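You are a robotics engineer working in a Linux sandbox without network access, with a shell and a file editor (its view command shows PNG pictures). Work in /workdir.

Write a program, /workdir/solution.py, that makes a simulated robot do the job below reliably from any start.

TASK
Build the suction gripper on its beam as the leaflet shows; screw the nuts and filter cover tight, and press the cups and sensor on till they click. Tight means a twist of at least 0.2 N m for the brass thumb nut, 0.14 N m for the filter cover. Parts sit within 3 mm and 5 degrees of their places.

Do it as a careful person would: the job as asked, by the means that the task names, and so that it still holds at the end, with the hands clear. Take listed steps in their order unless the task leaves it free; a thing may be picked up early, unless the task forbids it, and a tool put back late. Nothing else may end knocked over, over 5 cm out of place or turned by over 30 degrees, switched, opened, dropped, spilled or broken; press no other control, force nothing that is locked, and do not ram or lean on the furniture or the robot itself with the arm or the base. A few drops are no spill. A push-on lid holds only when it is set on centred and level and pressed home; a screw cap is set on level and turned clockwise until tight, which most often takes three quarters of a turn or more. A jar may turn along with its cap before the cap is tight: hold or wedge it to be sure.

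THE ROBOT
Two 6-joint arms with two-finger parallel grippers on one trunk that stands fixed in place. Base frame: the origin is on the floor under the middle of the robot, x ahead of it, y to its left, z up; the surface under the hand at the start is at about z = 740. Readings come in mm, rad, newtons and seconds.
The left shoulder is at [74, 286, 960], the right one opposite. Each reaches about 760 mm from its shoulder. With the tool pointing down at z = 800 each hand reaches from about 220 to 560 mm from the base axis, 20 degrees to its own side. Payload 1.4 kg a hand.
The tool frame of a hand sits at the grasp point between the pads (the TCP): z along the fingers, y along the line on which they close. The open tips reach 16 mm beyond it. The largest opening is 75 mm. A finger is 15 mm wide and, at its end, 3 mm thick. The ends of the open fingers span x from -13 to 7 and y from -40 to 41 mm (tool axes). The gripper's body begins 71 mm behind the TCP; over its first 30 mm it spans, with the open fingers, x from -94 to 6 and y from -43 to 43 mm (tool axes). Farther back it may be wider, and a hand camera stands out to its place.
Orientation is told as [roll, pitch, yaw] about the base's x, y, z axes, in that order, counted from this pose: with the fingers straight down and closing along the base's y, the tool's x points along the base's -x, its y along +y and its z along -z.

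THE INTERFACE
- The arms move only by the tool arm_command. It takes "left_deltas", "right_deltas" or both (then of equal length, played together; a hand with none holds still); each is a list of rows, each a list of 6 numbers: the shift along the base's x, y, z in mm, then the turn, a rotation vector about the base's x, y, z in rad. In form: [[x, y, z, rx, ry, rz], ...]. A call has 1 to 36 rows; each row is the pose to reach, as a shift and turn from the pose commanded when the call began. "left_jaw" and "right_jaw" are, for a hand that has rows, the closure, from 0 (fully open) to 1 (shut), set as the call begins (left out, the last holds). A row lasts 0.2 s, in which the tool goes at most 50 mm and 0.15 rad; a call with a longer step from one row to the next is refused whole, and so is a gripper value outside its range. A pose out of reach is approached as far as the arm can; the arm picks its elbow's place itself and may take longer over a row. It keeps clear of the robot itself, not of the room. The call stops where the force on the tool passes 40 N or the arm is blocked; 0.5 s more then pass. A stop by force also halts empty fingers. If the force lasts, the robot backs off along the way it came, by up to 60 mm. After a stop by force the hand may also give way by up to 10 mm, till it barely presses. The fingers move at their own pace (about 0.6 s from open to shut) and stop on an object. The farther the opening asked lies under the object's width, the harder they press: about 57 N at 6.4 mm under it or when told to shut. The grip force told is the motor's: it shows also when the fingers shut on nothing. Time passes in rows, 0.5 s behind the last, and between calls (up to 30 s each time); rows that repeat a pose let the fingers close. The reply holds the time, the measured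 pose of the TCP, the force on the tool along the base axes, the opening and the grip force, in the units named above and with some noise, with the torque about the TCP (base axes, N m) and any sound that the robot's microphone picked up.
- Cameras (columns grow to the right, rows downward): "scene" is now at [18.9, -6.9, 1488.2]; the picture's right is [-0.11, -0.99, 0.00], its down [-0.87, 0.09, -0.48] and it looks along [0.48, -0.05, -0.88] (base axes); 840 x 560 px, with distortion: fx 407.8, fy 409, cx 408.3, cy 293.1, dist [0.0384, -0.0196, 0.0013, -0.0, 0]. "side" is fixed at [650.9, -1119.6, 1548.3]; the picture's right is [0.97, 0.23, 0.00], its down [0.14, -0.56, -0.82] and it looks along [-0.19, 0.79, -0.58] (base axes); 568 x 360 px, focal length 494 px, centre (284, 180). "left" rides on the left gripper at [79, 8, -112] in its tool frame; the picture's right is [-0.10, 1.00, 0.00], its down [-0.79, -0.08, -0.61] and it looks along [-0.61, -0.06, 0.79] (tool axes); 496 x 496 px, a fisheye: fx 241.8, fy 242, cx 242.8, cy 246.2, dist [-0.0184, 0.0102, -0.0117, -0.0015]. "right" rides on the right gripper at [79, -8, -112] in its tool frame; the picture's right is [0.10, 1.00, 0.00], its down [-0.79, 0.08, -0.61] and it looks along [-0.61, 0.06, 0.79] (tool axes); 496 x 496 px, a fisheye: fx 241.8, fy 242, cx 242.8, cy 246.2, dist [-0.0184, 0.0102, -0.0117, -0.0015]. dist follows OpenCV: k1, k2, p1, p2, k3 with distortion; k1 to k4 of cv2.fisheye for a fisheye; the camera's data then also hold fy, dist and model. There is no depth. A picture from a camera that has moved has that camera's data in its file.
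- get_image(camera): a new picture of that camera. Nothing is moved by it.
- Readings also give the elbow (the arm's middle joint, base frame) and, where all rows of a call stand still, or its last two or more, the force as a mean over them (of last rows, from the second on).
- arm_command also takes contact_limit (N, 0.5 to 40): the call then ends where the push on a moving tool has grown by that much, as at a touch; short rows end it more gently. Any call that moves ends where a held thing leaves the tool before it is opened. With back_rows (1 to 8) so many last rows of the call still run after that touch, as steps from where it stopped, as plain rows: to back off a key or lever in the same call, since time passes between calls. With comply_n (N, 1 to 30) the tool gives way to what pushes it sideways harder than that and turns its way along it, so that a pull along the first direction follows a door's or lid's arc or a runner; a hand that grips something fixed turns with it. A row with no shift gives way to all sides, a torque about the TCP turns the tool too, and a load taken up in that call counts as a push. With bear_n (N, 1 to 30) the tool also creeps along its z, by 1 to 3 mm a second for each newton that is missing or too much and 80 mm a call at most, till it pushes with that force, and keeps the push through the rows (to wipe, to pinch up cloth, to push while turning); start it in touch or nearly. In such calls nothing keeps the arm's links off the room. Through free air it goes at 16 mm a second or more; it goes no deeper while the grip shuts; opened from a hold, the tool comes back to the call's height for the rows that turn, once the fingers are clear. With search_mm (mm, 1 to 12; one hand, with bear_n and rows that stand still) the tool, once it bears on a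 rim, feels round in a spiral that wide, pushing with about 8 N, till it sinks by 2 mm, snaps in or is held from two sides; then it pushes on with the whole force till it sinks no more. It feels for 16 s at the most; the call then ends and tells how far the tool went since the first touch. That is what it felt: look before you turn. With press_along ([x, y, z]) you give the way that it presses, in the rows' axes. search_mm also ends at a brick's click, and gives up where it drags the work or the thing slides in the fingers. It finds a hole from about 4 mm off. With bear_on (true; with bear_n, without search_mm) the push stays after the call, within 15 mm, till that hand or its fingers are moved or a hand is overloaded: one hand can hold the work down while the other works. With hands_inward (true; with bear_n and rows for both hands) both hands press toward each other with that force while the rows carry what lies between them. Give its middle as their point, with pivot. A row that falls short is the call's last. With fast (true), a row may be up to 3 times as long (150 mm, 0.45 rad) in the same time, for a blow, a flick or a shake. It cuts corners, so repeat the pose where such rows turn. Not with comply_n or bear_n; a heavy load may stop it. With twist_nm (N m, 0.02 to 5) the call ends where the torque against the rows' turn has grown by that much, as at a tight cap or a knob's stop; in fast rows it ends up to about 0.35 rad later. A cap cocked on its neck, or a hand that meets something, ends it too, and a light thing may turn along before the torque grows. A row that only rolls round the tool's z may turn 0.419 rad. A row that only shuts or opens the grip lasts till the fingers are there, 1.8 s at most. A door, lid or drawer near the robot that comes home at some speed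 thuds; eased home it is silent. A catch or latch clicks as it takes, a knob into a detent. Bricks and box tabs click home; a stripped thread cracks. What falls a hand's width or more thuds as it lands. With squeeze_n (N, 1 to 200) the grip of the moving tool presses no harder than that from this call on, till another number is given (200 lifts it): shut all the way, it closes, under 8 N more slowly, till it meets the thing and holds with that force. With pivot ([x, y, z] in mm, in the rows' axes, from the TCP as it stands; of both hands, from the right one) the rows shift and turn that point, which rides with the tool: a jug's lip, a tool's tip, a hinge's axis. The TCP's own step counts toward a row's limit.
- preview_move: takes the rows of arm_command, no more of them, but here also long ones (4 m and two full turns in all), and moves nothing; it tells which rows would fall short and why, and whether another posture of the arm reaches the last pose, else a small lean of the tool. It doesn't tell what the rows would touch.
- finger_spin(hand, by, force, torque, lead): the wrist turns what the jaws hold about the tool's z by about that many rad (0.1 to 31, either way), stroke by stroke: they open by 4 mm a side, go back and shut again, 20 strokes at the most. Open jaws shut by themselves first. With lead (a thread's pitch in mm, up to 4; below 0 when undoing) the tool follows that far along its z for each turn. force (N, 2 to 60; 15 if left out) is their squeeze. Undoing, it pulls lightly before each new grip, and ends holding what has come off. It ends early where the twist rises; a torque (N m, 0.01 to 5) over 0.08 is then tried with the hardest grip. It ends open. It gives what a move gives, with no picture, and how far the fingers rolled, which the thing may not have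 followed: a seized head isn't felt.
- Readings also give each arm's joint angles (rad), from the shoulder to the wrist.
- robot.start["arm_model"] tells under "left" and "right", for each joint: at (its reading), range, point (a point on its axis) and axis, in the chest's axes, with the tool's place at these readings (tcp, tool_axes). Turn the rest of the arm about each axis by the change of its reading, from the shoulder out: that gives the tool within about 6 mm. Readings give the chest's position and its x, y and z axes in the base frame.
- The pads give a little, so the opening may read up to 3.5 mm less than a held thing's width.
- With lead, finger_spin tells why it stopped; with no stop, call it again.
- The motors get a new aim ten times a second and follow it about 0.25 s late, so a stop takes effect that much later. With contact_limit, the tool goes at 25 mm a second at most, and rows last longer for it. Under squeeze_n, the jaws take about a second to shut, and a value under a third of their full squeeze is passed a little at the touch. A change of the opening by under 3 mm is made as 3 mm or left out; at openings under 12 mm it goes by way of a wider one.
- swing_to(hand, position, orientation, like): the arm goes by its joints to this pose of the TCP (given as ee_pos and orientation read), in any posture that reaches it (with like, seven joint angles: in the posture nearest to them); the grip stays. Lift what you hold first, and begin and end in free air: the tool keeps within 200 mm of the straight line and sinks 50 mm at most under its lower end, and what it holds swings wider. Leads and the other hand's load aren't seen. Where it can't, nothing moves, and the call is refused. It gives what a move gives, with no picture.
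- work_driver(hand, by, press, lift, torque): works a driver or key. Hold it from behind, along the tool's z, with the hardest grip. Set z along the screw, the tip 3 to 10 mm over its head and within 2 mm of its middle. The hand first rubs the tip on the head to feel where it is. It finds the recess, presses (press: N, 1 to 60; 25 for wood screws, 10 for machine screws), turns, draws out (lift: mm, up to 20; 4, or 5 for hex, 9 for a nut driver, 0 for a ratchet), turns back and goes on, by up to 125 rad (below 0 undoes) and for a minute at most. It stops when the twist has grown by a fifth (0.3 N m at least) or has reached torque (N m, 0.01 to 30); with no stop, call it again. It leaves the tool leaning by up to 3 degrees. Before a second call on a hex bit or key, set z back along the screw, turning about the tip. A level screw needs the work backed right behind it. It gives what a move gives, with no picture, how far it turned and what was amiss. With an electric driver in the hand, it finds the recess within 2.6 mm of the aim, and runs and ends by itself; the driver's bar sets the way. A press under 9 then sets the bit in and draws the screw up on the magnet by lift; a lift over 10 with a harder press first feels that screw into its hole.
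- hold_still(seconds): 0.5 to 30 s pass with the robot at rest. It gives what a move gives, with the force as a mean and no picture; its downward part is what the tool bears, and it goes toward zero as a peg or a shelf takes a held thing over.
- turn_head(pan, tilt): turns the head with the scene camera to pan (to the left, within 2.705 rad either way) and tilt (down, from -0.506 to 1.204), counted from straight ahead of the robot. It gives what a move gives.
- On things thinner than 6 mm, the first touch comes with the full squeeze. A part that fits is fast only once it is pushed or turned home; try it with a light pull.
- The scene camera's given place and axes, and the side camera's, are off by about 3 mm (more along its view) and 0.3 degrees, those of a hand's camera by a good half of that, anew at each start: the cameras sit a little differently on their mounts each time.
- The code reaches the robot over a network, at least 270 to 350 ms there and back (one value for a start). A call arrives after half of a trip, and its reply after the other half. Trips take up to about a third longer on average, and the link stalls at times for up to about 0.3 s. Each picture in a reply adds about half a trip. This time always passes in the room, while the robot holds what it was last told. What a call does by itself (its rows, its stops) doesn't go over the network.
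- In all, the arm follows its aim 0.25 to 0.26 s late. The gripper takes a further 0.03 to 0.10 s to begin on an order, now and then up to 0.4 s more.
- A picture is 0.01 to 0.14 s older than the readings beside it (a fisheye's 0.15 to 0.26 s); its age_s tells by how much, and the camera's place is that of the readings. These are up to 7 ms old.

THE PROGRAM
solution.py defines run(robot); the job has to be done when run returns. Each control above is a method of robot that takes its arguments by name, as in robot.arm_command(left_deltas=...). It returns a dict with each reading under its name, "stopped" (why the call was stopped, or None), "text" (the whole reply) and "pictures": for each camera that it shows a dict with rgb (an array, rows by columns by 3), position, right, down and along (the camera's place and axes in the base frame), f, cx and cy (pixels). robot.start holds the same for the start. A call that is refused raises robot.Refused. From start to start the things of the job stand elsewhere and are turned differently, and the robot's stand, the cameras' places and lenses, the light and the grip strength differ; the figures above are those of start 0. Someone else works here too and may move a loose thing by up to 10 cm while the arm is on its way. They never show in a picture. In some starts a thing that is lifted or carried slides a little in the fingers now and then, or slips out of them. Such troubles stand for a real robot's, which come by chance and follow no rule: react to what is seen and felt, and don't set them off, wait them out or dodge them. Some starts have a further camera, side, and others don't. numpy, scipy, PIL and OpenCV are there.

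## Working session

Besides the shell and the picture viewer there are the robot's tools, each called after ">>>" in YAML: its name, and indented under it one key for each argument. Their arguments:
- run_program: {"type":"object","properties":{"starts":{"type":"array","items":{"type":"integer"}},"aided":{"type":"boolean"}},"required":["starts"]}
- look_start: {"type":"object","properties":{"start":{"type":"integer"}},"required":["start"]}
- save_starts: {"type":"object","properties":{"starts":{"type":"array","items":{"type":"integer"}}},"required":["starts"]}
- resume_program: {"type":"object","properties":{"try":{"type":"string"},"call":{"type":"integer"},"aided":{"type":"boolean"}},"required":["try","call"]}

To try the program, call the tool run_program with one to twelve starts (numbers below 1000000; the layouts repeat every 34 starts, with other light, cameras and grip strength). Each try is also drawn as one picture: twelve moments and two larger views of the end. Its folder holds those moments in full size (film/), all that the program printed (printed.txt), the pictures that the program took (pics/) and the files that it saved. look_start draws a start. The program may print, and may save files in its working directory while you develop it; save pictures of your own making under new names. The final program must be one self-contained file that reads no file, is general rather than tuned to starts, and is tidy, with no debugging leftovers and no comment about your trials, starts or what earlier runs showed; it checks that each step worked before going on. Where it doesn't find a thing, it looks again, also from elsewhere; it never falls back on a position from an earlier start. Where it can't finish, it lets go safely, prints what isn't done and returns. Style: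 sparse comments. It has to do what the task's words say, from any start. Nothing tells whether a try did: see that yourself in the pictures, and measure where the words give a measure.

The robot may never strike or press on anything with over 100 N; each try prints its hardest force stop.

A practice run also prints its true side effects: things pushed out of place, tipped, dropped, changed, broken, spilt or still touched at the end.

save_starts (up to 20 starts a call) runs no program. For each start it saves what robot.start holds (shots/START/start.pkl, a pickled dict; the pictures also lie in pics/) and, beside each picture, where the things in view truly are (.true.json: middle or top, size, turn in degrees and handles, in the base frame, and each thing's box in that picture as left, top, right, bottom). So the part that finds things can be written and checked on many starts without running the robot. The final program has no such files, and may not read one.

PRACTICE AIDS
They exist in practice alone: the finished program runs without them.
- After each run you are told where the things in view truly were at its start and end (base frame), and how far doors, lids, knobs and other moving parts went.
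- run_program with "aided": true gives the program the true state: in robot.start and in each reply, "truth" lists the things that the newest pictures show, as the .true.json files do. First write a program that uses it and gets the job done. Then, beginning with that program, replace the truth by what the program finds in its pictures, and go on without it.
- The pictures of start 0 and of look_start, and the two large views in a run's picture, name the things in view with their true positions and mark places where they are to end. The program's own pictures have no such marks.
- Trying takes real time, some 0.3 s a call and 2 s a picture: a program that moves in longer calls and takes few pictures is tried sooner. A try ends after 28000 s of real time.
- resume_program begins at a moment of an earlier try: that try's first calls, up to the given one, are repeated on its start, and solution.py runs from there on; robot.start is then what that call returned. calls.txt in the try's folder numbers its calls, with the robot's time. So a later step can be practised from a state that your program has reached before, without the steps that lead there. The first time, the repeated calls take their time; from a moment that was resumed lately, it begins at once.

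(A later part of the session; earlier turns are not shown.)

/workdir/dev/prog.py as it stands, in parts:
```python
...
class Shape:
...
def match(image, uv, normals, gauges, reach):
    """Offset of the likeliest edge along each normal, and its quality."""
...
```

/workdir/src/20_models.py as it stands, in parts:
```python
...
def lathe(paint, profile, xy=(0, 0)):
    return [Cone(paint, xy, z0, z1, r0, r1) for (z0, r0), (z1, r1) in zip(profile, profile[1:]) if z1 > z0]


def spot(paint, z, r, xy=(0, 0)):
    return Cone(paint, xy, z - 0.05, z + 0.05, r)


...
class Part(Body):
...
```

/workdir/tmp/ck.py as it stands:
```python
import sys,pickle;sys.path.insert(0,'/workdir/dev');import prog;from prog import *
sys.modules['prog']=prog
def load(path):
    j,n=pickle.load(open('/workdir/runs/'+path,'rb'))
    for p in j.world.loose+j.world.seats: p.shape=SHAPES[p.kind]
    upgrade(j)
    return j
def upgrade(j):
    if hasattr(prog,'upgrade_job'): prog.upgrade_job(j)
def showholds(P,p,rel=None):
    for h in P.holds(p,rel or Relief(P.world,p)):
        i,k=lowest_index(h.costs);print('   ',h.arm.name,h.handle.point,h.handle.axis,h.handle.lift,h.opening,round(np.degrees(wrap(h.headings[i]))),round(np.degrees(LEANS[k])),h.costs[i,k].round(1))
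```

View /workdir/tmp/a.png

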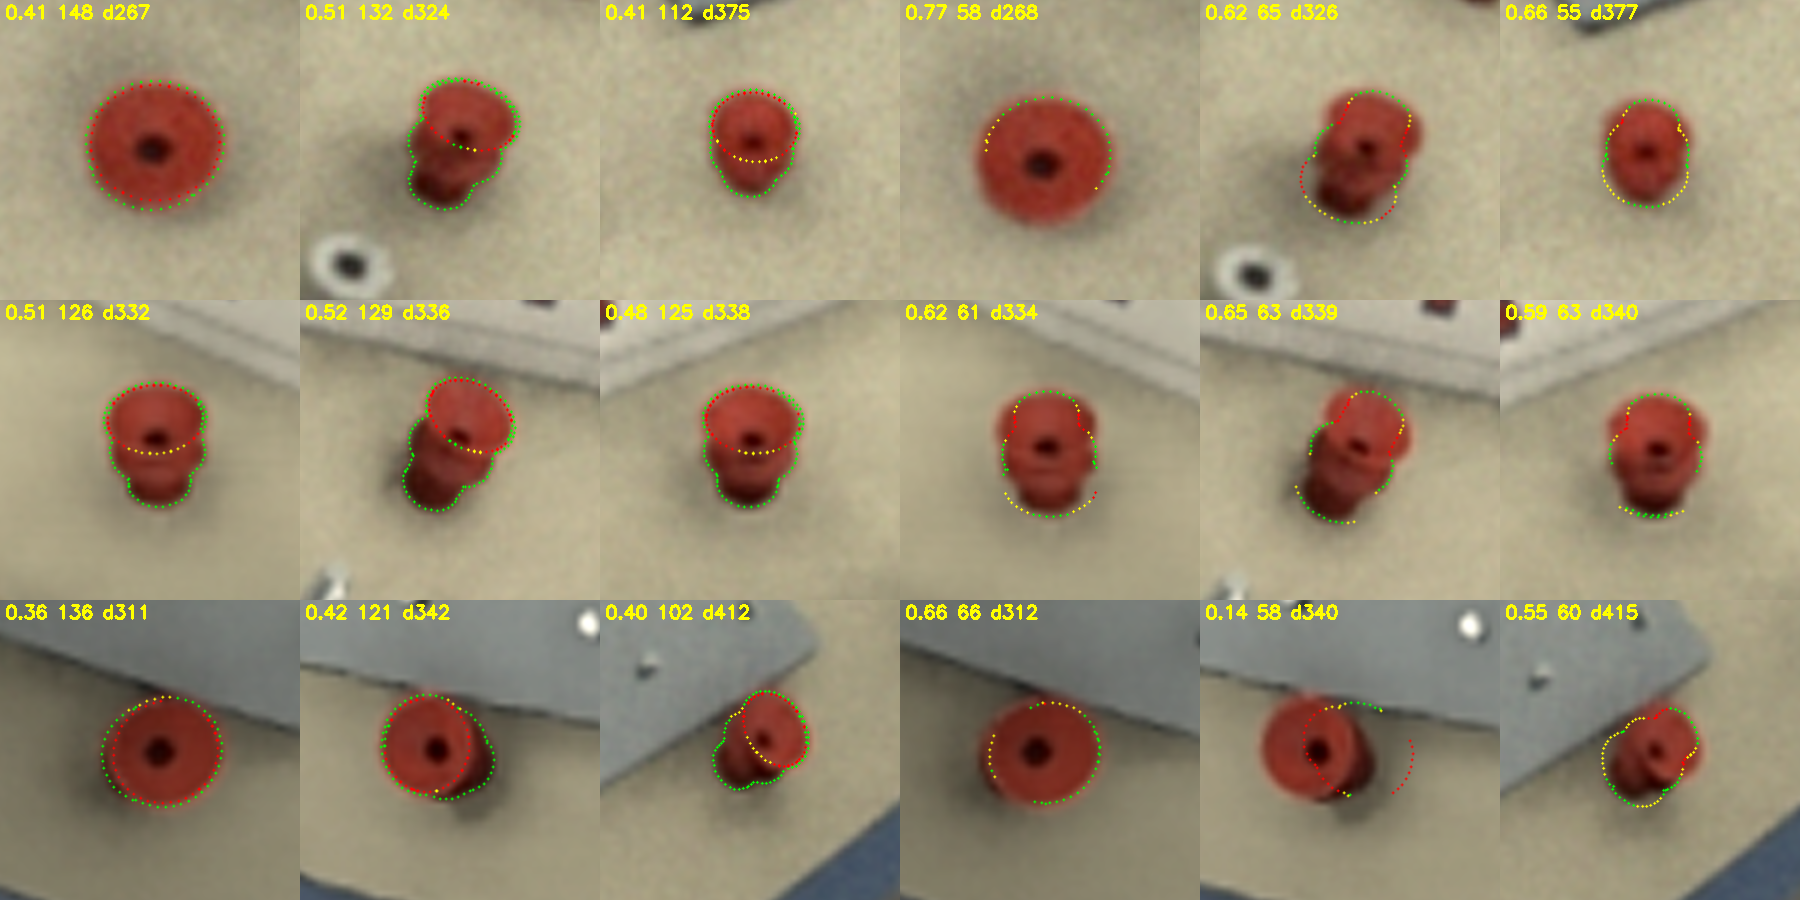

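```bash
cd /workdir/tmp; cat > v2.py <<'EOF'
from ck import *
import glob,re,random
random.seed(1)
items=[]
for f in sorted(glob.glob('/workdir/runs/038_start*/log.txt')):
    d=f[:-7]
    for l in open(f):
        m=re.match(r' *(\d+) .* (refit|held|measure) (cup|nut) ([\d.]+) (\d+)',l)
        if m and float(m[4])>.36 and int(m[5])>40: items.append((d,int(m[1]),m[2],m[3]))
random.shuffle(items);cnt=Counter();data=[]
for d,n,tag,kind in items:
    cnt[tag,kind]+=1
    if cnt[tag,kind]>40: continue
    v,Ts,shapes,others=pickle.load(open(f'{d}v/{n:04d}_{tag}.pkl','rb'));v.image=v.image.astype(np.float32)
    if Ts[0][2,2]>.95: data.append((tag,kind,v,Ts[0],others))
body=lathe("red", [(0, 7.2), (8.2, 7.2), (12.65, 10.8), (16.4, 7.45), (23, 11.4)])
nut=lathe("brass", [(0, 6.5), (5.8, 6.5), (5.8, 12.6), (13.9, 12.6)])
E0=dict(EVEN)
for name,kind,shape,even in (('mouth','cup',SHAPES['cup'],{}),('plain','cup',Shape(body+[spot('mouth',0,3.2)]),{}),('nut','nut',SHAPES['nut'],{}),('nut2','nut',Shape(nut+[spot('black',z,3.1) for z in(0,13.9)]),{}),('even.75','nut',Shape(nut+[spot('black',z,3.1) for z in(0,13.9)]),dict(brass=.75)),('even.9','nut',Shape(nut+[spot('black',z,3.1) for z in(0,13.9)]),dict(brass=.9))):
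    SHAPES[kind]=shape;EVEN.clear();EVEN.update(E0,**even);R={}
    for tag,k,v,T,others in data:
        if k!=kind: continue
        p=Part(kind,T);f=v.fit([p],others,[1.5,1.5,1.5,.02,.02,.02],(4,3,2,2),p.centre);q=p.flipped;g=v.fit([q],others,[2,2,1.5,.02,.02,.02],(6,4,3,2,2),p.centre)
        R.setdefault(tag,[]).append((f.score,f.count,g.score,f.score-g.score,norm(f.x[:3])))
    for tag,v in sorted(R.items()): v=np.array(v);print(name,tag,len(v),'score',np.percentile(v[:,0],[5,25,50]),'n',np.median(v[:,1]).round(),'flip',np.percentile(v[:,2],[50,95]),'margin',np.percentile(v[:,3],[2,10,50]),'shift',np.median(v[:,4]).round(2))
EOF
python3 v2.py
```

```text
mouth held 37 score [0.62 0.73 0.78] n 81.0 flip [0.19 0.34] margin [0.41 0.47 0.58] shift 0.18
mouth measure 40 score [0.56 0.63 0.67] n 164.0 flip [0.39 0.48] margin [0.17 0.21 0.32] shift 0.33
mouth refit 34 score [0.42 0.5  0.54] n 170.0 flip [0.29 0.42] margin [0.02 0.16 0.28] shift 0.46
plain held 37 score [0.57 0.71 0.8 ] n 40.0 flip [0.13 0.29] margin [0.46 0.5  0.66] shift 0.47
plain measure 40 score [0.81 0.83 0.88] n 83.0 flip [0.31 0.42] margin [0.42 0.46 0.56] shift 0.32
plain refit 34 score [0.63 0.68 0.79] n 87.0 flip [0.2  0.36] margin [0.3  0.42 0.55] shift 0.36
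nut held 40 score [0.46 0.59 0.63] n 69.0 flip [0.1  0.35] margin [0.14 0.33 0.51] shift 0.22
nut measure 40 score [0.45 0.57 0.62] n 107.0 flip [0.19 0.29] margin [0.24 0.33 0.42] shift 0.12
nut refit 39 score [0.44 0.52 0.6 ] n 108.0 flip [0.2  0.25] margin [0.21 0.26 0.4 ] shift 0.27
nut2 held 40 score [0.46 0.59 0.63] n 69.0 flip [0.21 0.28] margin [0.24 0.32 0.42] shift 0.21
nut2 measure 40 score [0.45 0.57 0.62] n 107.0 flip [0.25 0.3 ] margin [0.23 0.28 0.36] shift 0.12
nut2 refit 39 score [0.44 0.52 0.6 ] n 108.0 flip [0.23 0.31] margin [0.21 0.27 0.34] shift 0.27
even.75 held 40 score [0.56 0.64 0.67] n 54.0 flip [0.33 0.4 ] margin [0.24 0.26 0.34] shift 0.2
even.75 measure 40 score [0.48 0.59 0.62] n 90.0 flip [0.35 0.45] margin [0.13 0.15 0.26] shift 0.24
even.75 refit 39 score [0.48 0.55 0.62] n 92.0 flip [0.33 0.4 ] margin [0.16 0.18 0.27] shift 0.36
even.9 held 40 score [0.51 0.63 0.66] n 54.0 flip [0.32 0.39] margin [0.24 0.26 0.34] shift 0.18
even.9 measure 40 score [0.45 0.58 0.62] n 90.0 flip [0.34 0.43] margin [0.13 0.17 0.26] shift 0.23
even.9 refit 39 score [0.52 0.58 0.65] n 92.0 flip [0.33 0.41] margin [0.19 0.22 0.29] shift 0.35
```

```bash
cd /workdir; ls; wc -l src/*; df -h . | tail -1; cat src/10_vision.py
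```

```text
build.py
dev
exp
pics
runs
shots
solution.py
src
start0
tmp
   189 src/00_geom.py
   406 src/10_vision.py
   100 src/20_models.py
   432 src/30_arm.py
   282 src/40_world.py
   405 src/50_plan.py
   785 src/60_job.py
  2599 total
/dev/vda        252G   26G   56G  32% /


# ---------------------------------------------------------------- solids

COLOUR = dict(table=(180, 172, 140), alu=(160, 165, 170), jig=(75, 85, 92), steel=(150, 152, 152),
              black=(35, 35, 37), brass=(150, 120, 50), blue=(45, 90, 155), red=(160, 50, 42),
              yellow=(190, 155, 45), cover=(72, 76, 82), white=(185, 190, 186), plate=(135, 143, 148),
              lens=(70, 32, 28), bore=(85, 68, 25), paper=(200, 196, 178), mouth=(62, 18, 16))
EVEN = dict(red=0.68, mouth=0.68, white=0.75, yellow=0.75)      # paints whose shading makes no steady edges


def corners(x, y, z):
    return np.array(list(itertools.product(x, y, z)), float)


class Box:
    def __init__(self, paint, x, y, z):
        self.paint = paint
        self.lo, self.hi = np.sort(np.array([x, y, z], float), 1).T
        self.centre = (self.lo + self.hi) / 2
        self.radius, self.hull = norm(self.hi - self.centre), corners(x, y, z)
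        points, tangents = [], []
        for a in range(3):
            b, c = (a + 1) % 3, (a + 2) % 3
            n = max(round((self.hi[a] - self.lo[a]) / 2.5), 1)
            for u, v in itertools.product((self.lo[b], self.hi[b]), (self.lo[c], self.hi[c])):
                X = np.zeros((n, 3))
                X[:, a], X[:, b], X[:, c] = self.lo[a] + (np.arange(n) + 0.5) / n * (self.hi[a] - self.lo[a]), u, v
                points.append(X)
                tangents.append(np.tile(np.eye(3)[a], (n, 1)))
        self.outline = np.vstack(points), np.vstack(tangents)

    def edges(self, eye):
        return self.outline

    def hit(self, eye, D):
        D = np.where(abs(D) < 1e-9, 1e-9, D)
        a, b = (self.lo - eye) / D, (self.hi - eye) / D
        near = np.minimum(a, b)
        t, face = near.max(1), near.argmax(1)
        ok = (t < np.maximum(a, b).min(1)) & (t > 0)
        return np.where(ok, t, np.inf), -np.sign(D) * (face[:, None] == np.arange(3))

    def distance(self, X):
        d = np.maximum(self.lo - X, X - self.hi)
        return norm(np.maximum(d, 0), axis=1) + np.minimum(d.max(1), 0)


class Cone:
    """A truncated cone or cylinder along z."""

    def __init__(self, paint, xy, z0, z1, r0, r1=None):
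        self.paint = paint
        self.base, self.h = np.array([*xy, z0], float), z1 - z0
        self.r0, self.r1 = r0, r0 if r1 is None else r1
        self.slope = (self.r1 - r0) / self.h
        self.centre = self.base + UP * self.h / 2
        self.radius = np.hypot(self.h / 2, max(r0, self.r1))
        a = np.linspace(0, 2 * np.pi, 16, endpoint=False)
        self.hull = np.vstack([np.c_[r * np.cos(a), r * np.sin(a), 0 * a + z] for z, r in ((0, r0), (self.h, self.r1))]) + self.base

    def edges(self, eye):
        points, tangents = [], []
        for z, r in ((0, self.r0), (self.h, self.r1)):
            a = np.linspace(0, 2 * np.pi, int(max(4 * r, 8)), endpoint=False)
            points.append(np.c_[r * np.cos(a), r * np.sin(a), 0 * a + z])
            tangents.append(np.c_[-np.sin(a), np.cos(a), 0 * a])
        o = eye - self.base
        spread = np.arccos(np.clip((self.r0 + self.slope * o[2]) / (np.hypot(o[0], o[1]) + 1e-9), -1, 1))
        n = int(max(self.h / 1.3, 1))
        z = (np.arange(n) + 0.5) * self.h / n
        r = self.r0 + self.slope * z
        for a in np.arctan2(o[1], o[0]) + np.array([-spread, spread]):
            points.append(np.c_[r * np.cos(a), r * np.sin(a), z])
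            tangents.append(np.tile(unit([self.slope * np.cos(a), self.slope * np.sin(a), 1]), (n, 1)))
        return np.vstack(points) + self.base, np.vstack(tangents)

    def hit(self, eye, D):
        o = eye - self.base
        r = self.r0 + self.slope * o[2]
        a = D[:, 0]**2 + D[:, 1]**2 - (self.slope * D[:, 2])**2
        a = np.where(abs(a) < 1e-9, 1e-9, a)
        b = D[:, 0] * o[0] + D[:, 1] * o[1] - r * self.slope * D[:, 2]
        disc = b * b - a * (o[0]**2 + o[1]**2 - r * r)
        t = (-b - np.sqrt(np.maximum(disc, 0))) / a
        P = o + t[:, None] * D
        t = np.where((disc > 0) & (t > 0) & (P[:, 2] >= 0) & (P[:, 2] <= self.h), t, np.inf)
        N = unit(np.c_[P[:, :2], -self.slope * np.hypot(P[:, 0], P[:, 1])])
        if not 0 <= o[2] <= self.h:
            z, r, sign = (self.h, self.r1, 1) if o[2] > self.h else (0, self.r0, -1)
            s = (z - o[2]) / np.where(abs(D[:, 2]) < 1e-9, 1e-9, D[:, 2])
            cap = (s > 0) & (np.hypot(o[0] + s * D[:, 0], o[1] + s * D[:, 1]) < r)
            t = np.where(cap, s, t)
            N[cap] = sign * UP
        return t, N

    def distance(self, X):
        X = X - self.base
        side = np.hypot(X[:, 0], X[:, 1]) - self.r0 - self.slope * np.clip(X[:, 2], 0, self.h)
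        end = np.maximum(-X[:, 2], X[:, 2] - self.h)
        return np.hypot(np.maximum(side, 0), np.maximum(end, 0)) + np.minimum(np.maximum(side, end), 0)


class Shape:
    def __init__(self, solids):
        self.solids, self.hull = solids, np.vstack([s.hull for s in solids])
        self.centre = (self.hull.min(0) + self.hull.max(0)) / 2
        self.radius = norm(self.hull - self.centre, axis=1).max() + 0.5

    def edges(self, eye):
        points, tangents = zip(*(s.edges(eye) for s in self.solids))
        return np.vstack(points), np.vstack(tangents)

    def distance(self, X):
        return np.min([s.distance(X) for s in self.solids], 0)


class Body:
    """A shape at a pose."""

    def __init__(self, shape, T):
        self.shape, self.T = shape, T

    @property
    def p(self):
        return self.T[:3, 3]

    @property
    def centre(self):
        return apply(self.T, self.shape.centre)

    def edges(self, eye):
        P, G = self.shape.edges(apply(inv(self.T), eye))
        return apply(self.T, P), G @ self.T[:3, :3].T

    def moved(self, D):
        return Body(self.shape, D @ self.T)


def rays_near(solid, eye, D):
    v = solid.centre - eye
    spare = v @ v - solid.radius**2
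    return np.flatnonzero(D @ v > np.sqrt(spare) - 1e-6) if spare > 0 else np.arange(len(D))


def cast(bodies, eye, D):
    """Depth and expected colour along rays, and the index of the body met (-1: table, -2: bare steel)."""
    depth = np.where(D[:, 2] < -1e-3, (TABLE_SEEN - eye[2]) / np.minimum(D[:, 2], -1e-3), 1e5)
    colour = np.tile(np.array(COLOUR["table"], float), (len(D), 1))
    who = np.full(len(D), -1)
    for i, body in enumerate(bodies):
        R = body.T[:3, :3]
        o, local = (eye - body.p) @ R, D @ R
        near = rays_near(body.shape, o, local)
        local = local[near]
        for solid in body.shape.solids if len(near) else ():
            k = rays_near(solid, o, local)
            if len(k):
                t, N = solid.hit(o, local[k])
                front = t < depth[near[k]]
                k = near[k[front]]
                depth[k], who[k] = t[front], -2 if solid.paint == "steel" else i
                colour[k] = np.outer(EVEN.get(solid.paint, 0.68 + 0.32 * (N[front] @ R[2])), COLOUR[solid.paint])
    return depth, colour, who


# ---------------------------------------------------------------- pictures

class Lens:
    def __init__(self, picture):
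        self.f = np.array([picture["f"], picture.get("fy", picture["f"])])
        self.c = np.array([picture["cx"], picture["cy"]])
        self.dist = np.r_[picture.get("dist", []), np.zeros(5)][:5]
        self.fisheye = picture.get("model") == "fisheye"
        self.size = np.array(picture["rgb"].shape[1::-1])

    def project(self, X):
        x, y, z, d = X[..., 0], X[..., 1], X[..., 2], self.dist
        if self.fisheye:
            r = np.hypot(x, y) + 1e-9
            t = np.minimum(np.arctan2(r, z), 1.3)
            t2 = t * t
            k = t * (1 + t2 * (d[0] + t2 * (d[1] + t2 * (d[2] + t2 * d[3])))) / r
            u, v = x * k, y * k
        else:
            u, v = x / np.maximum(z, 1e-3), y / np.maximum(z, 1e-3)
            r2 = np.minimum(u * u + v * v, 2.0)
            k = 1 + r2 * (d[0] + r2 * (d[1] + r2 * d[4]))
            u, v = (u * k + 2 * d[2] * u * v + d[3] * (r2 + 2 * u * u),
                    v * k + d[2] * (r2 + 2 * v * v) + 2 * d[3] * u * v)
        return np.stack([u, v], -1) * self.f + self.c

    def rays(self, uv):
        uv = np.asarray(uv, float)
        a = (uv - self.c) / self.f
        for _ in range(5):
            t = norm(a, axis=-1, keepdims=True) + 1e-9
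            D = np.concatenate([a * np.sin(t) / t, np.cos(t)] if self.fisheye else [a, 0 * t + 1], -1)
            a = a + (uv - self.project(D)) / self.f
        return unit(D)

    def across(self, M, points, tangents):
        """Image points of edge samples under the pose M, and their image normals."""
        uv = self.project(apply(M, points))
        return uv, unit(self.project(apply(M, points + 0.1 * tangents)) - uv) @ [[0, 1], [-1, 0]]


def balanced(rgb):
    """The picture scaled so that the table top has its usual colour."""
    image = rgb.astype(np.float32)
    r, g, b = cv2.split(cv2.blur(image, (5, 5)))
    top = (r > 1.08 * b) & (r < 1.9 * b) & (g > 0.8 * r) & (g < 1.08 * r) & (g > 45)
    if top.sum() > 500:
        top &= g >= np.percentile(g[top], 40)
        image *= (np.array(COLOUR["table"]) / np.median(image[top], 0)).astype(np.float32)
    return image


def sample(image, uv):
    uv = uv.astype(np.float32)
    return cv2.remap(image, uv[..., 0], uv[..., 1], cv2.INTER_LINEAR, borderMode=cv2.BORDER_REPLICATE)


def subdued(c):
    return c - 0.55 * c.mean(-1, keepdims=True)


def gauge(a, b):
    """Colour weights under which the step from a to b reads 1; blind to shade beside a strong colour."""
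    sat_a, sat_b = (np.ptp(c, axis=1) / c.max(1) for c in (a, b))
    pale, step = unit(np.where((sat_a > sat_b)[:, None], b, a)), b - a
    hue = step - pale * (step * pale).sum(1, keepdims=True)
    strong = (np.maximum(sat_a, sat_b) > 0.5) & (norm(hue, axis=1) > 8)
    d = unit(np.where(strong[:, None], hue + 0.08 * step, subdued(subdued(step))))
    return d / np.maximum((d * step).sum(1, keepdims=True), 1)


def match(image, uv, normals, gauges, reach):
    """Offset of the likeliest edge along each normal, and its quality."""
    s = np.arange(-reach - 1, reach + 1.05, 0.5)
    line = uv[:, None] + s[None, :, None] * normals[:, None]
    along = (normals @ [[0, -1], [1, 0]])[:, None]
    v = np.einsum("nsc,nc->ns", sum(sample(image, line + k * along) for k in (-1, 0, 1)) / 3, gauges)
    s, slope = s[2:-2], 0.8 * (v[:, 4:] - v[:, :-4] + 2 * (v[:, 3:-1] - v[:, 1:-3]))
    quality = np.minimum(slope, 1.0) - 0.25 * np.clip(slope - 2, 0, 2)
    peak = np.zeros(slope.shape, bool)
    peak[:, 1:-1] = (slope[:, 1:-1] >= slope[:, :-2]) & (slope[:, 1:-1] > slope[:, 2:]) & (quality[:, 1:-1] > 0.15)
    merit = peak * np.sqrt(np.maximum(quality, 0)) * np.exp(-0.5 * (s / (0.7 * reach))**2)
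    i, j = np.arange(len(uv)), np.clip(merit.argmax(1), 1, len(s) - 2)
    left, mid, right = slope[i, j - 1], slope[i, j], slope[i, j + 1]
    offset = s[j] + 0.5 * np.clip(0.5 * (left - right) / np.minimum(left - 2 * mid + right, -1e-6), -0.5, 0.5)
    return offset, np.where(merit[i, j] > 0, np.clip(quality[i, j] * 1.5, 0, 1), 0)


class Fit:
    """Result of an edge fit: the twist x about a centre, as a pose D, and the picture's information on it."""

    def __init__(self, x, centre, info=None, score=0.0, count=0.0):
        self.x, self.D, self.score, self.count = x, twist(x, centre), score, count
        self.info = np.zeros((6, 6)) if info is None else info


class View:
    def __init__(self, picture, camera=None):
        self.lens, self.image = Lens(picture), balanced(picture["rgb"])
        U, _, V = np.linalg.svd(np.c_[picture["right"], picture["down"], picture["along"]])
        self.told = pose(U @ V, picture["position"])
        self.C = self.told if camera is None else camera
        free = np.zeros(self.image.shape[:2], np.uint8)
        free[4:-4, 4:-4] = 1
        if self.lens.fisheye:
            free &= cv2.circle(0 * free, tuple(int(n) for n in self.lens.size // 2), int(self.lens.size[0] / 2), 1, -1)
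        self.free = free

    @property
    def eye(self):
        return self.C[:3, 3]

    def displaced(self, D):
        """The view as it would be if the whole room were moved by D."""
        view = copy.copy(self)
        view.C = inv(D) @ self.C
        return view

    def project(self, X):
        return self.lens.project(apply(inv(self.C), X))

    def rays(self, uv):
        return self.lens.rays(uv) @ self.C[:3, :3].T

    def on_level(self, uv, z):
        D = self.rays(uv)
        return self.eye + D * (z - self.eye[2]) / np.minimum(D[..., 2:], -1e-3)

    def shows(self, X):
        ij = np.clip(np.round(self.project(X)).astype(int), 0, self.lens.size - 1)
        return (self.free[ij[..., 1], ij[..., 0]] > 0) & ((X - self.eye) @ self.C[:3, 2] > 0)

    def balance(self, centre):
        """Scales the colours again, by the table top round a point."""
        P = centre + corners(range(-240, 91, 10), range(-420, 421, 10), [0])
        P = P[self.shows(P) & (norm(P - self.eye, axis=1) < 450)]
        if len(P) > 150:
            c = sample(cv2.blur(self.image, (3, 3)), self.project(P)[None])[0] + 1
            warmth = np.log(c[:, 0] / c[:, 2])
            keep = (warmth > 0.12) & (warmth < 0.7) & (c[:, 1] > 0.8 * c[:, 0]) & (c[:, 1] > 70)
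            if keep.sum() > 80:
                c = c[keep]
                gain = np.array(COLOUR["table"]) / np.median(c / c[:, 1:2], 0) / np.percentile(c[:, 1], 70)
                self.image *= gain.astype(np.float32)

    def hide(self, corners, margin=2):
        """Leaves out what lies behind the convex hull of these points."""
        t = np.linspace(0, 1, 5)[:, None, None, None]
        uv = self.project((corners[:, None] * t + corners[None] * (1 - t)).reshape(-1, 3))
        hull = cv2.convexHull(np.round(np.clip(uv, -5000, 5000)).astype(np.int32))
        cv2.fillConvexPoly(self.free, hull, 0)
        cv2.polylines(self.free, [hull], True, 0, 2 * margin)

    def outline(self, bodies, others):
        """Visible edge samples of the bodies: points, tangents, colour gauges and weights."""
        P, G = map(np.vstack, zip(*(body.edges(self.eye) for body in bodies)))
        seen = self.shows(P)
        P, G = P[seen], G[seen]
        P[:, 2] = np.maximum(P[:, 2], TABLE_SEEN)
        uv, far = self.project(P), norm(P - self.eye, axis=1)
        along = (self.project(P + 0.1 * G) - uv) * 10
        n, span = unit(along) @ [[0, 1], [-1, 0]], norm(along, axis=1)
        D = np.vstack([unit(P - self.eye)] + [self.rays(uv + k * n) for k in (-0.3, 0.3, -2.2, 2.2)])
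        depth, colour, who = cast(bodies + others, self.eye, D)
        depth, colour, shiny = depth.reshape(5, -1), colour.reshape(5, -1, 3), who.reshape(5, -1) == -2
        g = gauge(colour[1], colour[2])
        clutter = np.maximum(abs(((colour[3] - colour[1]) * g).sum(1)), abs(((colour[4] - colour[2]) * g).sum(1)))
        ok = ((depth[0] > far - 0.3) & (norm(subdued(colour[2] - colour[1]), axis=1) > 14) & (clutter < 0.7)
              & ~shiny[1] & ~shiny[2] & (span * far / self.lens.f[0] > 0.25))
        return P[ok], G[ok], g[ok], np.minimum(span[ok] * 1.2, 1.0)

    def merits(self, outline, X, width):
        """How well the picture's edges suit an outline with its points at each of the places X."""
        P, G, gauges, weight = outline
        uv, n = self.project(X), width * self.lens.across(inv(self.C), P, G)[1]
        step = ((sample(self.image, uv + n) - sample(self.image, uv - n)) * gauges).sum(2)
        return (np.clip(step, -0.2, 0.7) * self.shows(X)) @ weight

    def slide(self, bodies, others, reach):
        """The shift along the first body's y, and toward the eye, that suits the cross edges best."""
        outline, way = self.outline(bodies, others), bodies[0].T[:3, 1]
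        outline = [a[abs(outline[1] @ way) < 0.9] for a in outline]
        nearer = unit(np.cross(way, np.cross(self.eye - bodies[0].centre, way)))
        shifts = corners(range(-reach, reach + 1), range(-12, 13, 3), [0])[:, :2] @ [way, nearer]
        return shifts[self.merits(outline, outline[0] + shifts[:, None], 1.3).argmax()] if outline[3].sum() > 12 else 0 * way

    def scatter(self, bodies, others, spread, centre, count):
        """The most promising of many twists drawn from the spread."""
        outline, random = self.outline(bodies, others), np.random.default_rng(0)
        keep = random.random(len(outline[3])) < outline[3] * 130 / max(outline[3].sum(), 1)
        if keep.sum() < 20:
            return []
        outline, x = [a[keep] for a in outline], random.multivariate_normal(np.zeros(6), spread, 2500)
        X = (outline[0] - centre) @ Rotation.from_rotvec(-x[:, 3:]).as_matrix() + (centre + x[:, :3])[:, None]
        return x[np.argsort(-self.merits(outline, X.astype(np.float32), 1.7))[:count]]

    def fit(self, bodies, others, spread, reaches=(4, 3, 2, 2), centre=None, start=None, room=False):
        """Moves the bodies, or the room with them, till their edges lie on the picture's; spread is the prior on that twist."""
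        centre = bodies[0].p if centre is None else centre
        spread = np.asarray(spread, float)
        prior = np.diag(spread**-2.0) if spread.ndim == 1 else np.linalg.inv(spread)
        x = np.zeros(6) if start is None else np.array(start, float)
        W, drawn = inv(self.C), None
        for reach in reaches:
            D = twist(x, centre)
            if drawn is None or abs(self.lens.project(apply(W @ D, P)) - drawn).max() > 2.5:
                view, now = (self.displaced(D), bodies) if room else (self, [b.moved(D) for b in bodies])
                P, G, gauges, weight = view.outline(now, others)
                if len(P) < 8:
                    return Fit(x, centre)
                drawn, slop = view.project(P), np.hypot(1, 0.45 * self.lens.f[0] / norm(P - view.eye, axis=1))
                if not room:
                    P, G = apply(inv(D), P), G @ D[:3, :3]
            uv, n = self.lens.across(W @ D, P, G)
            offset, quality = match(self.image, uv, n, gauges, reach)
            steps = np.diag([1e-2] * 3 + [1e-4] * 3)
            J = np.stack([((self.lens.project(apply(W @ twist(x + e, centre), P)) - uv) * n).sum(1) / e.sum()
                          for e in steps], 1)
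            scale, dx = np.maximum(0.3 * reach, 0.55 * slop), np.zeros(6)
            for _ in range(4):
                w = quality * weight / (1 + ((offset - J @ dx) / scale)**2)**2 / (1.6 * np.maximum(1, scale))**2
                info = (J.T * w) @ J
                dx = np.linalg.solve(info + prior, (J.T * w) @ offset - prior @ x)
            x = x + dx
        agree = quality * np.exp(-0.5 * ((offset - J @ dx) / (0.64 * slop))**2)
        return Fit(x, centre, info, float(weight @ agree / weight.sum()), float(weight.sum()))


def locate(views, body, others, spread, reaches):
    """Fits a body in one view after another. Returns the mean score."""
    doubt, noise = np.diag(np.square(spread)), np.diag(np.minimum(spread, [1.5, 1.5, 1.0, 0.015, 0.015, 0.015])**2)
    scores = []
    for view in views:
        S = doubt + noise
        fit = view.fit([body], others, S, reaches, body.centre)
        W = np.linalg.inv(S)
        body.T = twist(doubt @ W @ fit.x, body.centre) @ body.T
        doubt = doubt - doubt @ (W - W @ np.linalg.solve(fit.info + W, W)) @ doubt
        scores.append((fit.score * fit.count, fit.count))
    return sum(s for s, _ in scores) / (sum(n for _, n in scores) + 5)
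```

```bash
cd /workdir; cat src/00_geom.py src/20_models.py; cat tmp/e1.py; cat tmp/w2.py
```

```text
"""Assembles the suction gripper: cross arms, thumb nuts, cups, filter, cover and sensor.

Lengths are in mm, angles in rad, poses are 4x4 matrices in the base frame.
"""
import os

os.environ.setdefault("OMP_NUM_THREADS", "1")
os.environ.setdefault("OPENBLAS_NUM_THREADS", "1")

import copy
import functools
import itertools
from collections import Counter, namedtuple

import cv2
import numpy as np
from scipy.ndimage import gaussian_filter, maximum_filter1d
from scipy.optimize import linear_sum_assignment
from scipy.spatial.transform import Rotation

TABLE, TABLE_SEEN = 740.0, 741.0    # where things rest, and where the surface is seen
UP = np.array([0.0, 0.0, 1.0])
norm = np.linalg.norm
rad = np.radians


class Trouble(Exception):
    """A step did not work and may be tried again."""


class Moved(Trouble):
    """A thing is not where it was thought to be."""


# ---------------------------------------------------------------- geometry

def unit(v):
    v = np.asarray(v, float)
    return v / (norm(v, axis=-1, keepdims=True) + 1e-12)


def wrap(angle, period=2 * np.pi):
    return (angle + period / 2) % period - period / 2


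def rx(a):
    c, s = np.cos(a), np.sin(a)
    return np.array([[1, 0, 0], [0, c, -s], [0, s, c]])


def ry(a):
    c, s = np.cos(a), np.sin(a)
    return np.array([[c, 0, s], [0, 1, 0], [-s, 0, c]])


def rz(a):
    c, s = np.cos(a), np.sin(a)
    return np.array([[c, -s, 0], [s, c, 0], [0, 0, 1]])


def expm(w):
    return cv2.Rodrigues(np.asarray(w, float))[0]


def logm(R):
    return Rotation.from_matrix(R).as_rotvec()


def pose(R=None, p=(0, 0, 0)):
    T = np.eye(4)
    T[:3, 3] = p
    if R is not None:
        T[:3, :3] = R
    return T


def inv(T):
    return pose(T[:3, :3].T, -T[:3, :3].T @ T[:3, 3])


def apply(T, X):
    return np.asarray(X, float) @ T[:3, :3].T + T[:3, 3]


def shifted(T, d):
    T = T.copy()
    T[..., :3, 3] += d
    return T


def raised(T, dz):
    return shifted(T, UP * dz)


def twist(x, centre):
    """Shift by x[:3] and turn by x[3:] about the centre."""
    R = expm(x[3:6])
    return pose(R, centre + x[:3] - R @ centre)


def turned(T, angle, centre):
    return twist(np.r_[0, 0, 0, 0, 0, angle], centre) @ T


def gap(A, B):
    """The shift and turn that take pose A to pose B."""
    return np.r_[B[:3, 3] - A[:3, 3], logm(B[:3, :3] @ A[:3, :3].T)]


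def yaw_of(T):
    return np.arctan2(-T[0, 1], T[1, 1])


def tilt_of(T):
    return np.arccos(np.clip(T[2, 2], -1, 1))


# ---------------------------------------------------------------- kinematics

SIDE = {"left": -1.0, "right": 1.0}
DOWN = np.diag([-1.0, 1.0, -1.0])
UPPER, FORE, BEND = 264.0, np.hypot(245, 60), np.arctan2(60, 245)
WRIST = np.array([-44, 0, -166.3])  # tool axes
Q_MIN = np.array([-2.583, -1.536, BEND + 0.06, -1.536, 0.035, -2.059])
Q_MAX = np.array([3.019, 2.059, 3.054, 1.536, 3.107, 2.059])


def shoulder(hand):
    return np.array([60, -300 * SIDE[hand], 960.0])


def bearing(v):
    return np.arctan2(v[1], v[0])


def tool_pose(p, heading, lean, roll=0.0):
    """Fingers leaning forward from straight down toward the heading; they close level unless rolled."""
    return pose(rz(heading) @ ry(-lean) @ DOWN @ rz(roll), p)


def chain(hand, q):
    """Joint axes, a point on each, and the tool's pose."""
    s = SIDE[hand]
    R1 = rz(s * q[0])
    R2 = R1 @ ry(q[1])
    R3 = R2 @ ry(q[2] - np.pi / 2)
    R4 = R3 @ ry(q[3] - np.pi / 2)
    R5 = R4 @ rx(-s * (q[4] - np.pi / 2))
    R6 = R5 @ rz(-s * q[5])
    points = np.cumsum([shoulder(hand), 20 * R1[:, 0], UPPER * R2[:, 2], R3 @ [245, 0, 60], -74 * R4[:, 2], 0 * UP], 0)
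    axes = np.array([s * UP, R1[:, 1], R1[:, 1], R1[:, 1], -s * R4[:, 0], -s * R5[:, 2]])
    return axes, points, pose(R6 @ DOWN, points[5] - R6 @ DOWN @ WRIST)


def forward(hand, q):
    return chain(hand, q)[2]


def inverse(hand, T):
    """Joint angles for tool poses; the elbow is straight where a pose is too far."""
    s, R = SIDE[hand], T[..., :3, :3] @ DOWN
    x, y, z = np.moveaxis(T[..., :3, 3] + T[..., :3, :3] @ WRIST - shoulder(hand), -1, 0)
    swing = np.arctan2(y, x)
    cos, sin = np.cos(swing)[..., None], np.sin(swing)[..., None]
    ahead, aside = cos * R[..., 0, :] + sin * R[..., 1, :], cos * R[..., 1, :] - sin * R[..., 0, :]
    pitch = np.arctan2(ahead[..., 2], R[..., 2, 2])
    u, v = np.hypot(x, y) - 20 + 74 * np.sin(pitch), z + 74 * np.cos(pitch)
    d = np.hypot(u, v)
    q2 = np.arctan2(u, v) - np.arccos(np.clip((UPPER**2 + d * d - FORE**2) / (2 * UPPER * d), -1, 1))
    q3 = np.pi + BEND - np.arccos(np.clip((UPPER**2 + FORE**2 - d * d) / (2 * UPPER * FORE), -1, 1))
    q5 = np.pi / 2 + s * np.arcsin(np.clip(aside[..., 2], -1, 1))
    return np.stack([s * swing, q2, q3, pitch - q2 - q3 + np.pi, q5, -s * np.arctan2(aside[..., 0], aside[..., 1])], -1)


def jacobian(hand, q, point=None):
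    axes, points, T = chain(hand, q)
    return np.vstack([np.cross(axes, (T[:3, 3] if point is None else point) - points).T, axes.T])


def gravity(hand, q):
    """Rough torque of the arm's weight on each joint, N m."""
    axes, p, T = chain(hand, q)
    links = [(1, 1.4, (p[1] + p[2]) / 2), (2, 1.0, (p[2] + p[3]) / 2), (3, 0.45, (p[3] + p[4]) / 2),
             (5, 0.9, apply(T, [-35, 0, -100]))]
    torque = np.zeros(6)
    for last, mass, centre in links:
        lever = centre - p[:last + 1]
        torque[:last + 1] += 9.81e-3 * mass * (axes[:last + 1, 1] * lever[:, 0] - axes[:last + 1, 0] * lever[:, 1])
    return torque


# ---------------------------------------------------------------- the things

BEAM_TOP = 44.0
STUDS = (-138.7, -46.2, 46.2, 138.7)
STUD_TOP = 68.5
FILTER_Y, FILTER_SEAT, FILTER_PIN, COVER_SEAT = -198.2, 54.8, 69.2, 48.5
SENSOR_Y, SENSOR_PIN = 198.0, 53.5
BAR_FOOT, BAR_TOP = 9.4, 21.4
NIPPLE_Y, NIPPLE_FOOT, NIPPLE_TOP = 56.15, 38.5, 46.7
PLATE_TOP, LEAFLET_SLOPE = 8.0, rad(60)


def lathe(paint, profile, xy=(0, 0)):
    return [Cone(paint, xy, z0, z1, r0, r1) for (z0, r0), (z1, r1) in zip(profile, profile[1:]) if z1 > z0]


def spot(paint, z, r, xy=(0, 0)):
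    return Cone(paint, xy, z - 0.05, z + 0.05, r)


def beam_shape():
    solids = [Box("alu", (-15, 15), (-220, 220), (14.4, BEAM_TOP)), Box("jig", (-26, 26), (-236.2, 236.2), (0, 5.5))]
    for s in (-1, 1):
        solids.append(Box("jig", (-19.9, 19.9), (s * 220.5, s * 232.2), (5.5, 24)))
        solids += [Box("jig", (u * 15.5, u * 25.1), (s * 80.2, s * 104.5), (5.5, 28)) for u in (-1, 1)]
        solids.append(Cone("steel", (0, SENSOR_Y + 10 * s), BEAM_TOP, SENSOR_PIN, 2.5))
    solids += [Cone("steel", (0, y), BEAM_TOP, STUD_TOP, 3) for y in STUDS] + [Box("steel", (15, 28), (-16, 16), (23, 35))]
    solids += lathe("black", [(BEAM_TOP, 14.3), (COVER_SEAT, 14.3), (COVER_SEAT, 11.1), (FILTER_SEAT, 11.1)], (0, FILTER_Y))
    return Shape(solids + [Cone("brass", (0, FILTER_Y), FILTER_SEAT, FILTER_PIN, 3.25)])


def cross_arm_shape():
    solids = [Box("blue", (-10.9, 10.9), (-69.7, 69.7), (10.3, 21.7)), spot("black", 21.7, 3.1)]
    for s in (-1, 1):
        xy = (0, s * NIPPLE_Y)
        solids += [Box("blue", (-10.8, 10.8), (s * 15.7, s * 20.6), (0, 10.3)), Cone("steel", xy, 21.7, 24.8, 6.9),
                   Cone("steel", xy, 24.8, NIPPLE_FOOT, 5.3), Cone("brass", xy, NIPPLE_FOOT, NIPPLE_TOP, 2.85)]
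    return Shape(solids)


def plate_shape(width, length, xs, ys):
    slab = Box("plate", (-width / 2, width / 2), (-length / 2, length / 2), (0, PLATE_TOP))
    return Shape([slab] + [Cone("steel", xy, PLATE_TOP, 17, 2.2) for xy in itertools.product(xs, ys)])


BEAM = beam_shape()
PIN = Shape(lathe("brass", [(0, 2.85), (6.6, 2.85), (8.2, 1.3)]))
PLATES = [plate_shape(86, 180, (-23, 23), (-69, -23, 23, 69)), plate_shape(95, 95, (-28, 28), (-28, 28)),
          plate_shape(56, 110, [0], (-31, 31))]
LEAFLET = Shape([Box("paper", (0, 300), (-211, 211), (-2, 0))])
SHAPES = {
    "cross arm": cross_arm_shape(),
    "nut": Shape(lathe("brass", [(0, 6.5), (5.8, 6.5), (5.8, 12.6), (13.9, 12.6)]) + [spot("black", 13.9, 3.1)]),
    "cup": Shape(lathe("red", [(0, 7.2), (8.2, 7.2), (12.65, 10.8), (16.4, 7.45), (23, 11.4)]) + [spot("mouth", 23, 10.6)]),
    "filter": Shape(lathe("white", [(0, 8.0), (22, 8.0)]) + [spot("jig", z, 3.85) for z in (0, 22)]),
    "cover": Shape(lathe("cover", [(0, 15.75), (12.75, 15.75), (12.75, 14.8), (33.4, 14.8), (35.45, 12.85)])),
    "sensor": Shape([Box("yellow", (-9, 9), (-16.9, 16.9), (0, 29.8))]
                    + [spot("lens", 30.0, 4.6, (0, y)) for y in (-7.3, 7.3)]
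                    + [spot("bore", 0.0, 2.6, (0, y)) for y in (-10, 10)]),
}
NEEDED = {"cross arm": 4, "nut": 4, "cup": 8, "filter": 1, "cover": 1, "sensor": 1}
ROUND = ("nut", "cup", "filter", "cover")


class Part(Body):
    def __init__(self, kind, T):
        super().__init__(SHAPES[kind], T)
        self.kind, self.doubt, self.score, self.inspected = kind, 1.2, 1.0, False

    @property
    def flipped(self):
        return Part(self.kind, self.T @ twist(np.r_[0, 0, 0, np.pi, 0, 0], self.shape.centre))

    @property
    def upright(self):
        return tilt_of(self.T) < 0.2


class Seat(Part):
    """The place of a part on the beam or on a cross arm; once filled, that part."""

    def __init__(self, kind, parent, p, R=None):
        self.parent, self.local = parent, pose(R, p)
        self.filled, self.fast, self.tries = False, False, 0
        super().__init__(kind, self.home)

    @property
    def home(self):
        return self.parent.T @ self.local


def seats_on(beam):
    foot = BEAM_TOP - BAR_FOOT
    bars = [Seat("cross arm", beam, (0, y, foot), rz(np.pi / 2)) for y in STUDS]
    return (bars + [Seat("nut", beam, (0, y, foot + BAR_TOP)) for y in STUDS]
            + [Seat("cup", bar, (0, y, NIPPLE_FOOT)) for y in (-NIPPLE_Y, NIPPLE_Y) for bar in bars]
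            + [Seat("filter", beam, (0, FILTER_Y, FILTER_SEAT)), Seat("cover", beam, (0, FILTER_Y, COVER_SEAT)),
               Seat("sensor", beam, (0, SENSOR_Y, BEAM_TOP))])
import re
def sub(path, old, new, n=1):
    s=open(path).read()
    assert s.count(old)>=1, (path, old)
    assert n==0 or s.count(old)==n, (path, old, s.count(old))
    open(path,'w').write(s.replace(old,new))
def between(path, a, b, new):
    s=open(path).read();i=s.index(a);j=s.index(b,i)
    open(path,'w').write(s[:i]+new+s[j:])
A,W,P,J,M,V,G=('/workdir/src/'+f for f in('30_arm.py','40_world.py','50_plan.py','60_job.py','20_models.py','10_vision.py','00_geom.py'))
from ck import *
import glob,json
for run in sys.argv[2:]:
    f=min(glob.glob(f'/workdir/runs/{run}/ck/*.pkl'),key=lambda f:int(f.split('/')[-1][:-4]));n=int(f.split('/')[-1][:-4])
    j=load(f[len('/workdir/runs/'):]);w=j.world;w.loose=[];V=[]
    for g in sorted(glob.glob(f'/workdir/runs/{run}/v/*survey.pkl')):
        if int(g.split('/')[-1][:4])<=n:
            v=pickle.load(open(g,'rb'))[0];v.image=v.image.astype(np.float32)
            if v.score: V.append(v)
    if sys.argv[1]=='q': prog.note=lambda *a:None
    t=time.time();w.search(V)
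    s=int(run.split('start')[1])%34;T={}
    for g in glob.glob(f'/workdir/shots/{s}/pics/*.true.json'):
        for x in json.load(open(g))['things']: T[(x['name'],tuple(x['centre']))]=x
    print(run,len(V),{k:w.missing(k) for k in NEEDED if w.missing(k)},len(w.loose),round(time.time()-t),'s',[(p.kind,p.centre[:2].round().tolist(),round(np.degrees(tilt_of(p.T))),round(p.score,2)) for p in w.loose if p.score<.4 or not p.upright])
    for x in T.values():
        p=min(w.loose,key=lambda p:norm(p.centre[:2]-x['centre'][:2]))
        if norm(p.centre-x['centre'])>20 or abs(np.degrees(tilt_of(p.T))-x['tilt'])>15: print('    WRONG',x['name'],x['centre'],x['tilt'],p.kind,p.centre.round(),round(np.degrees(tilt_of(p.T))))
```

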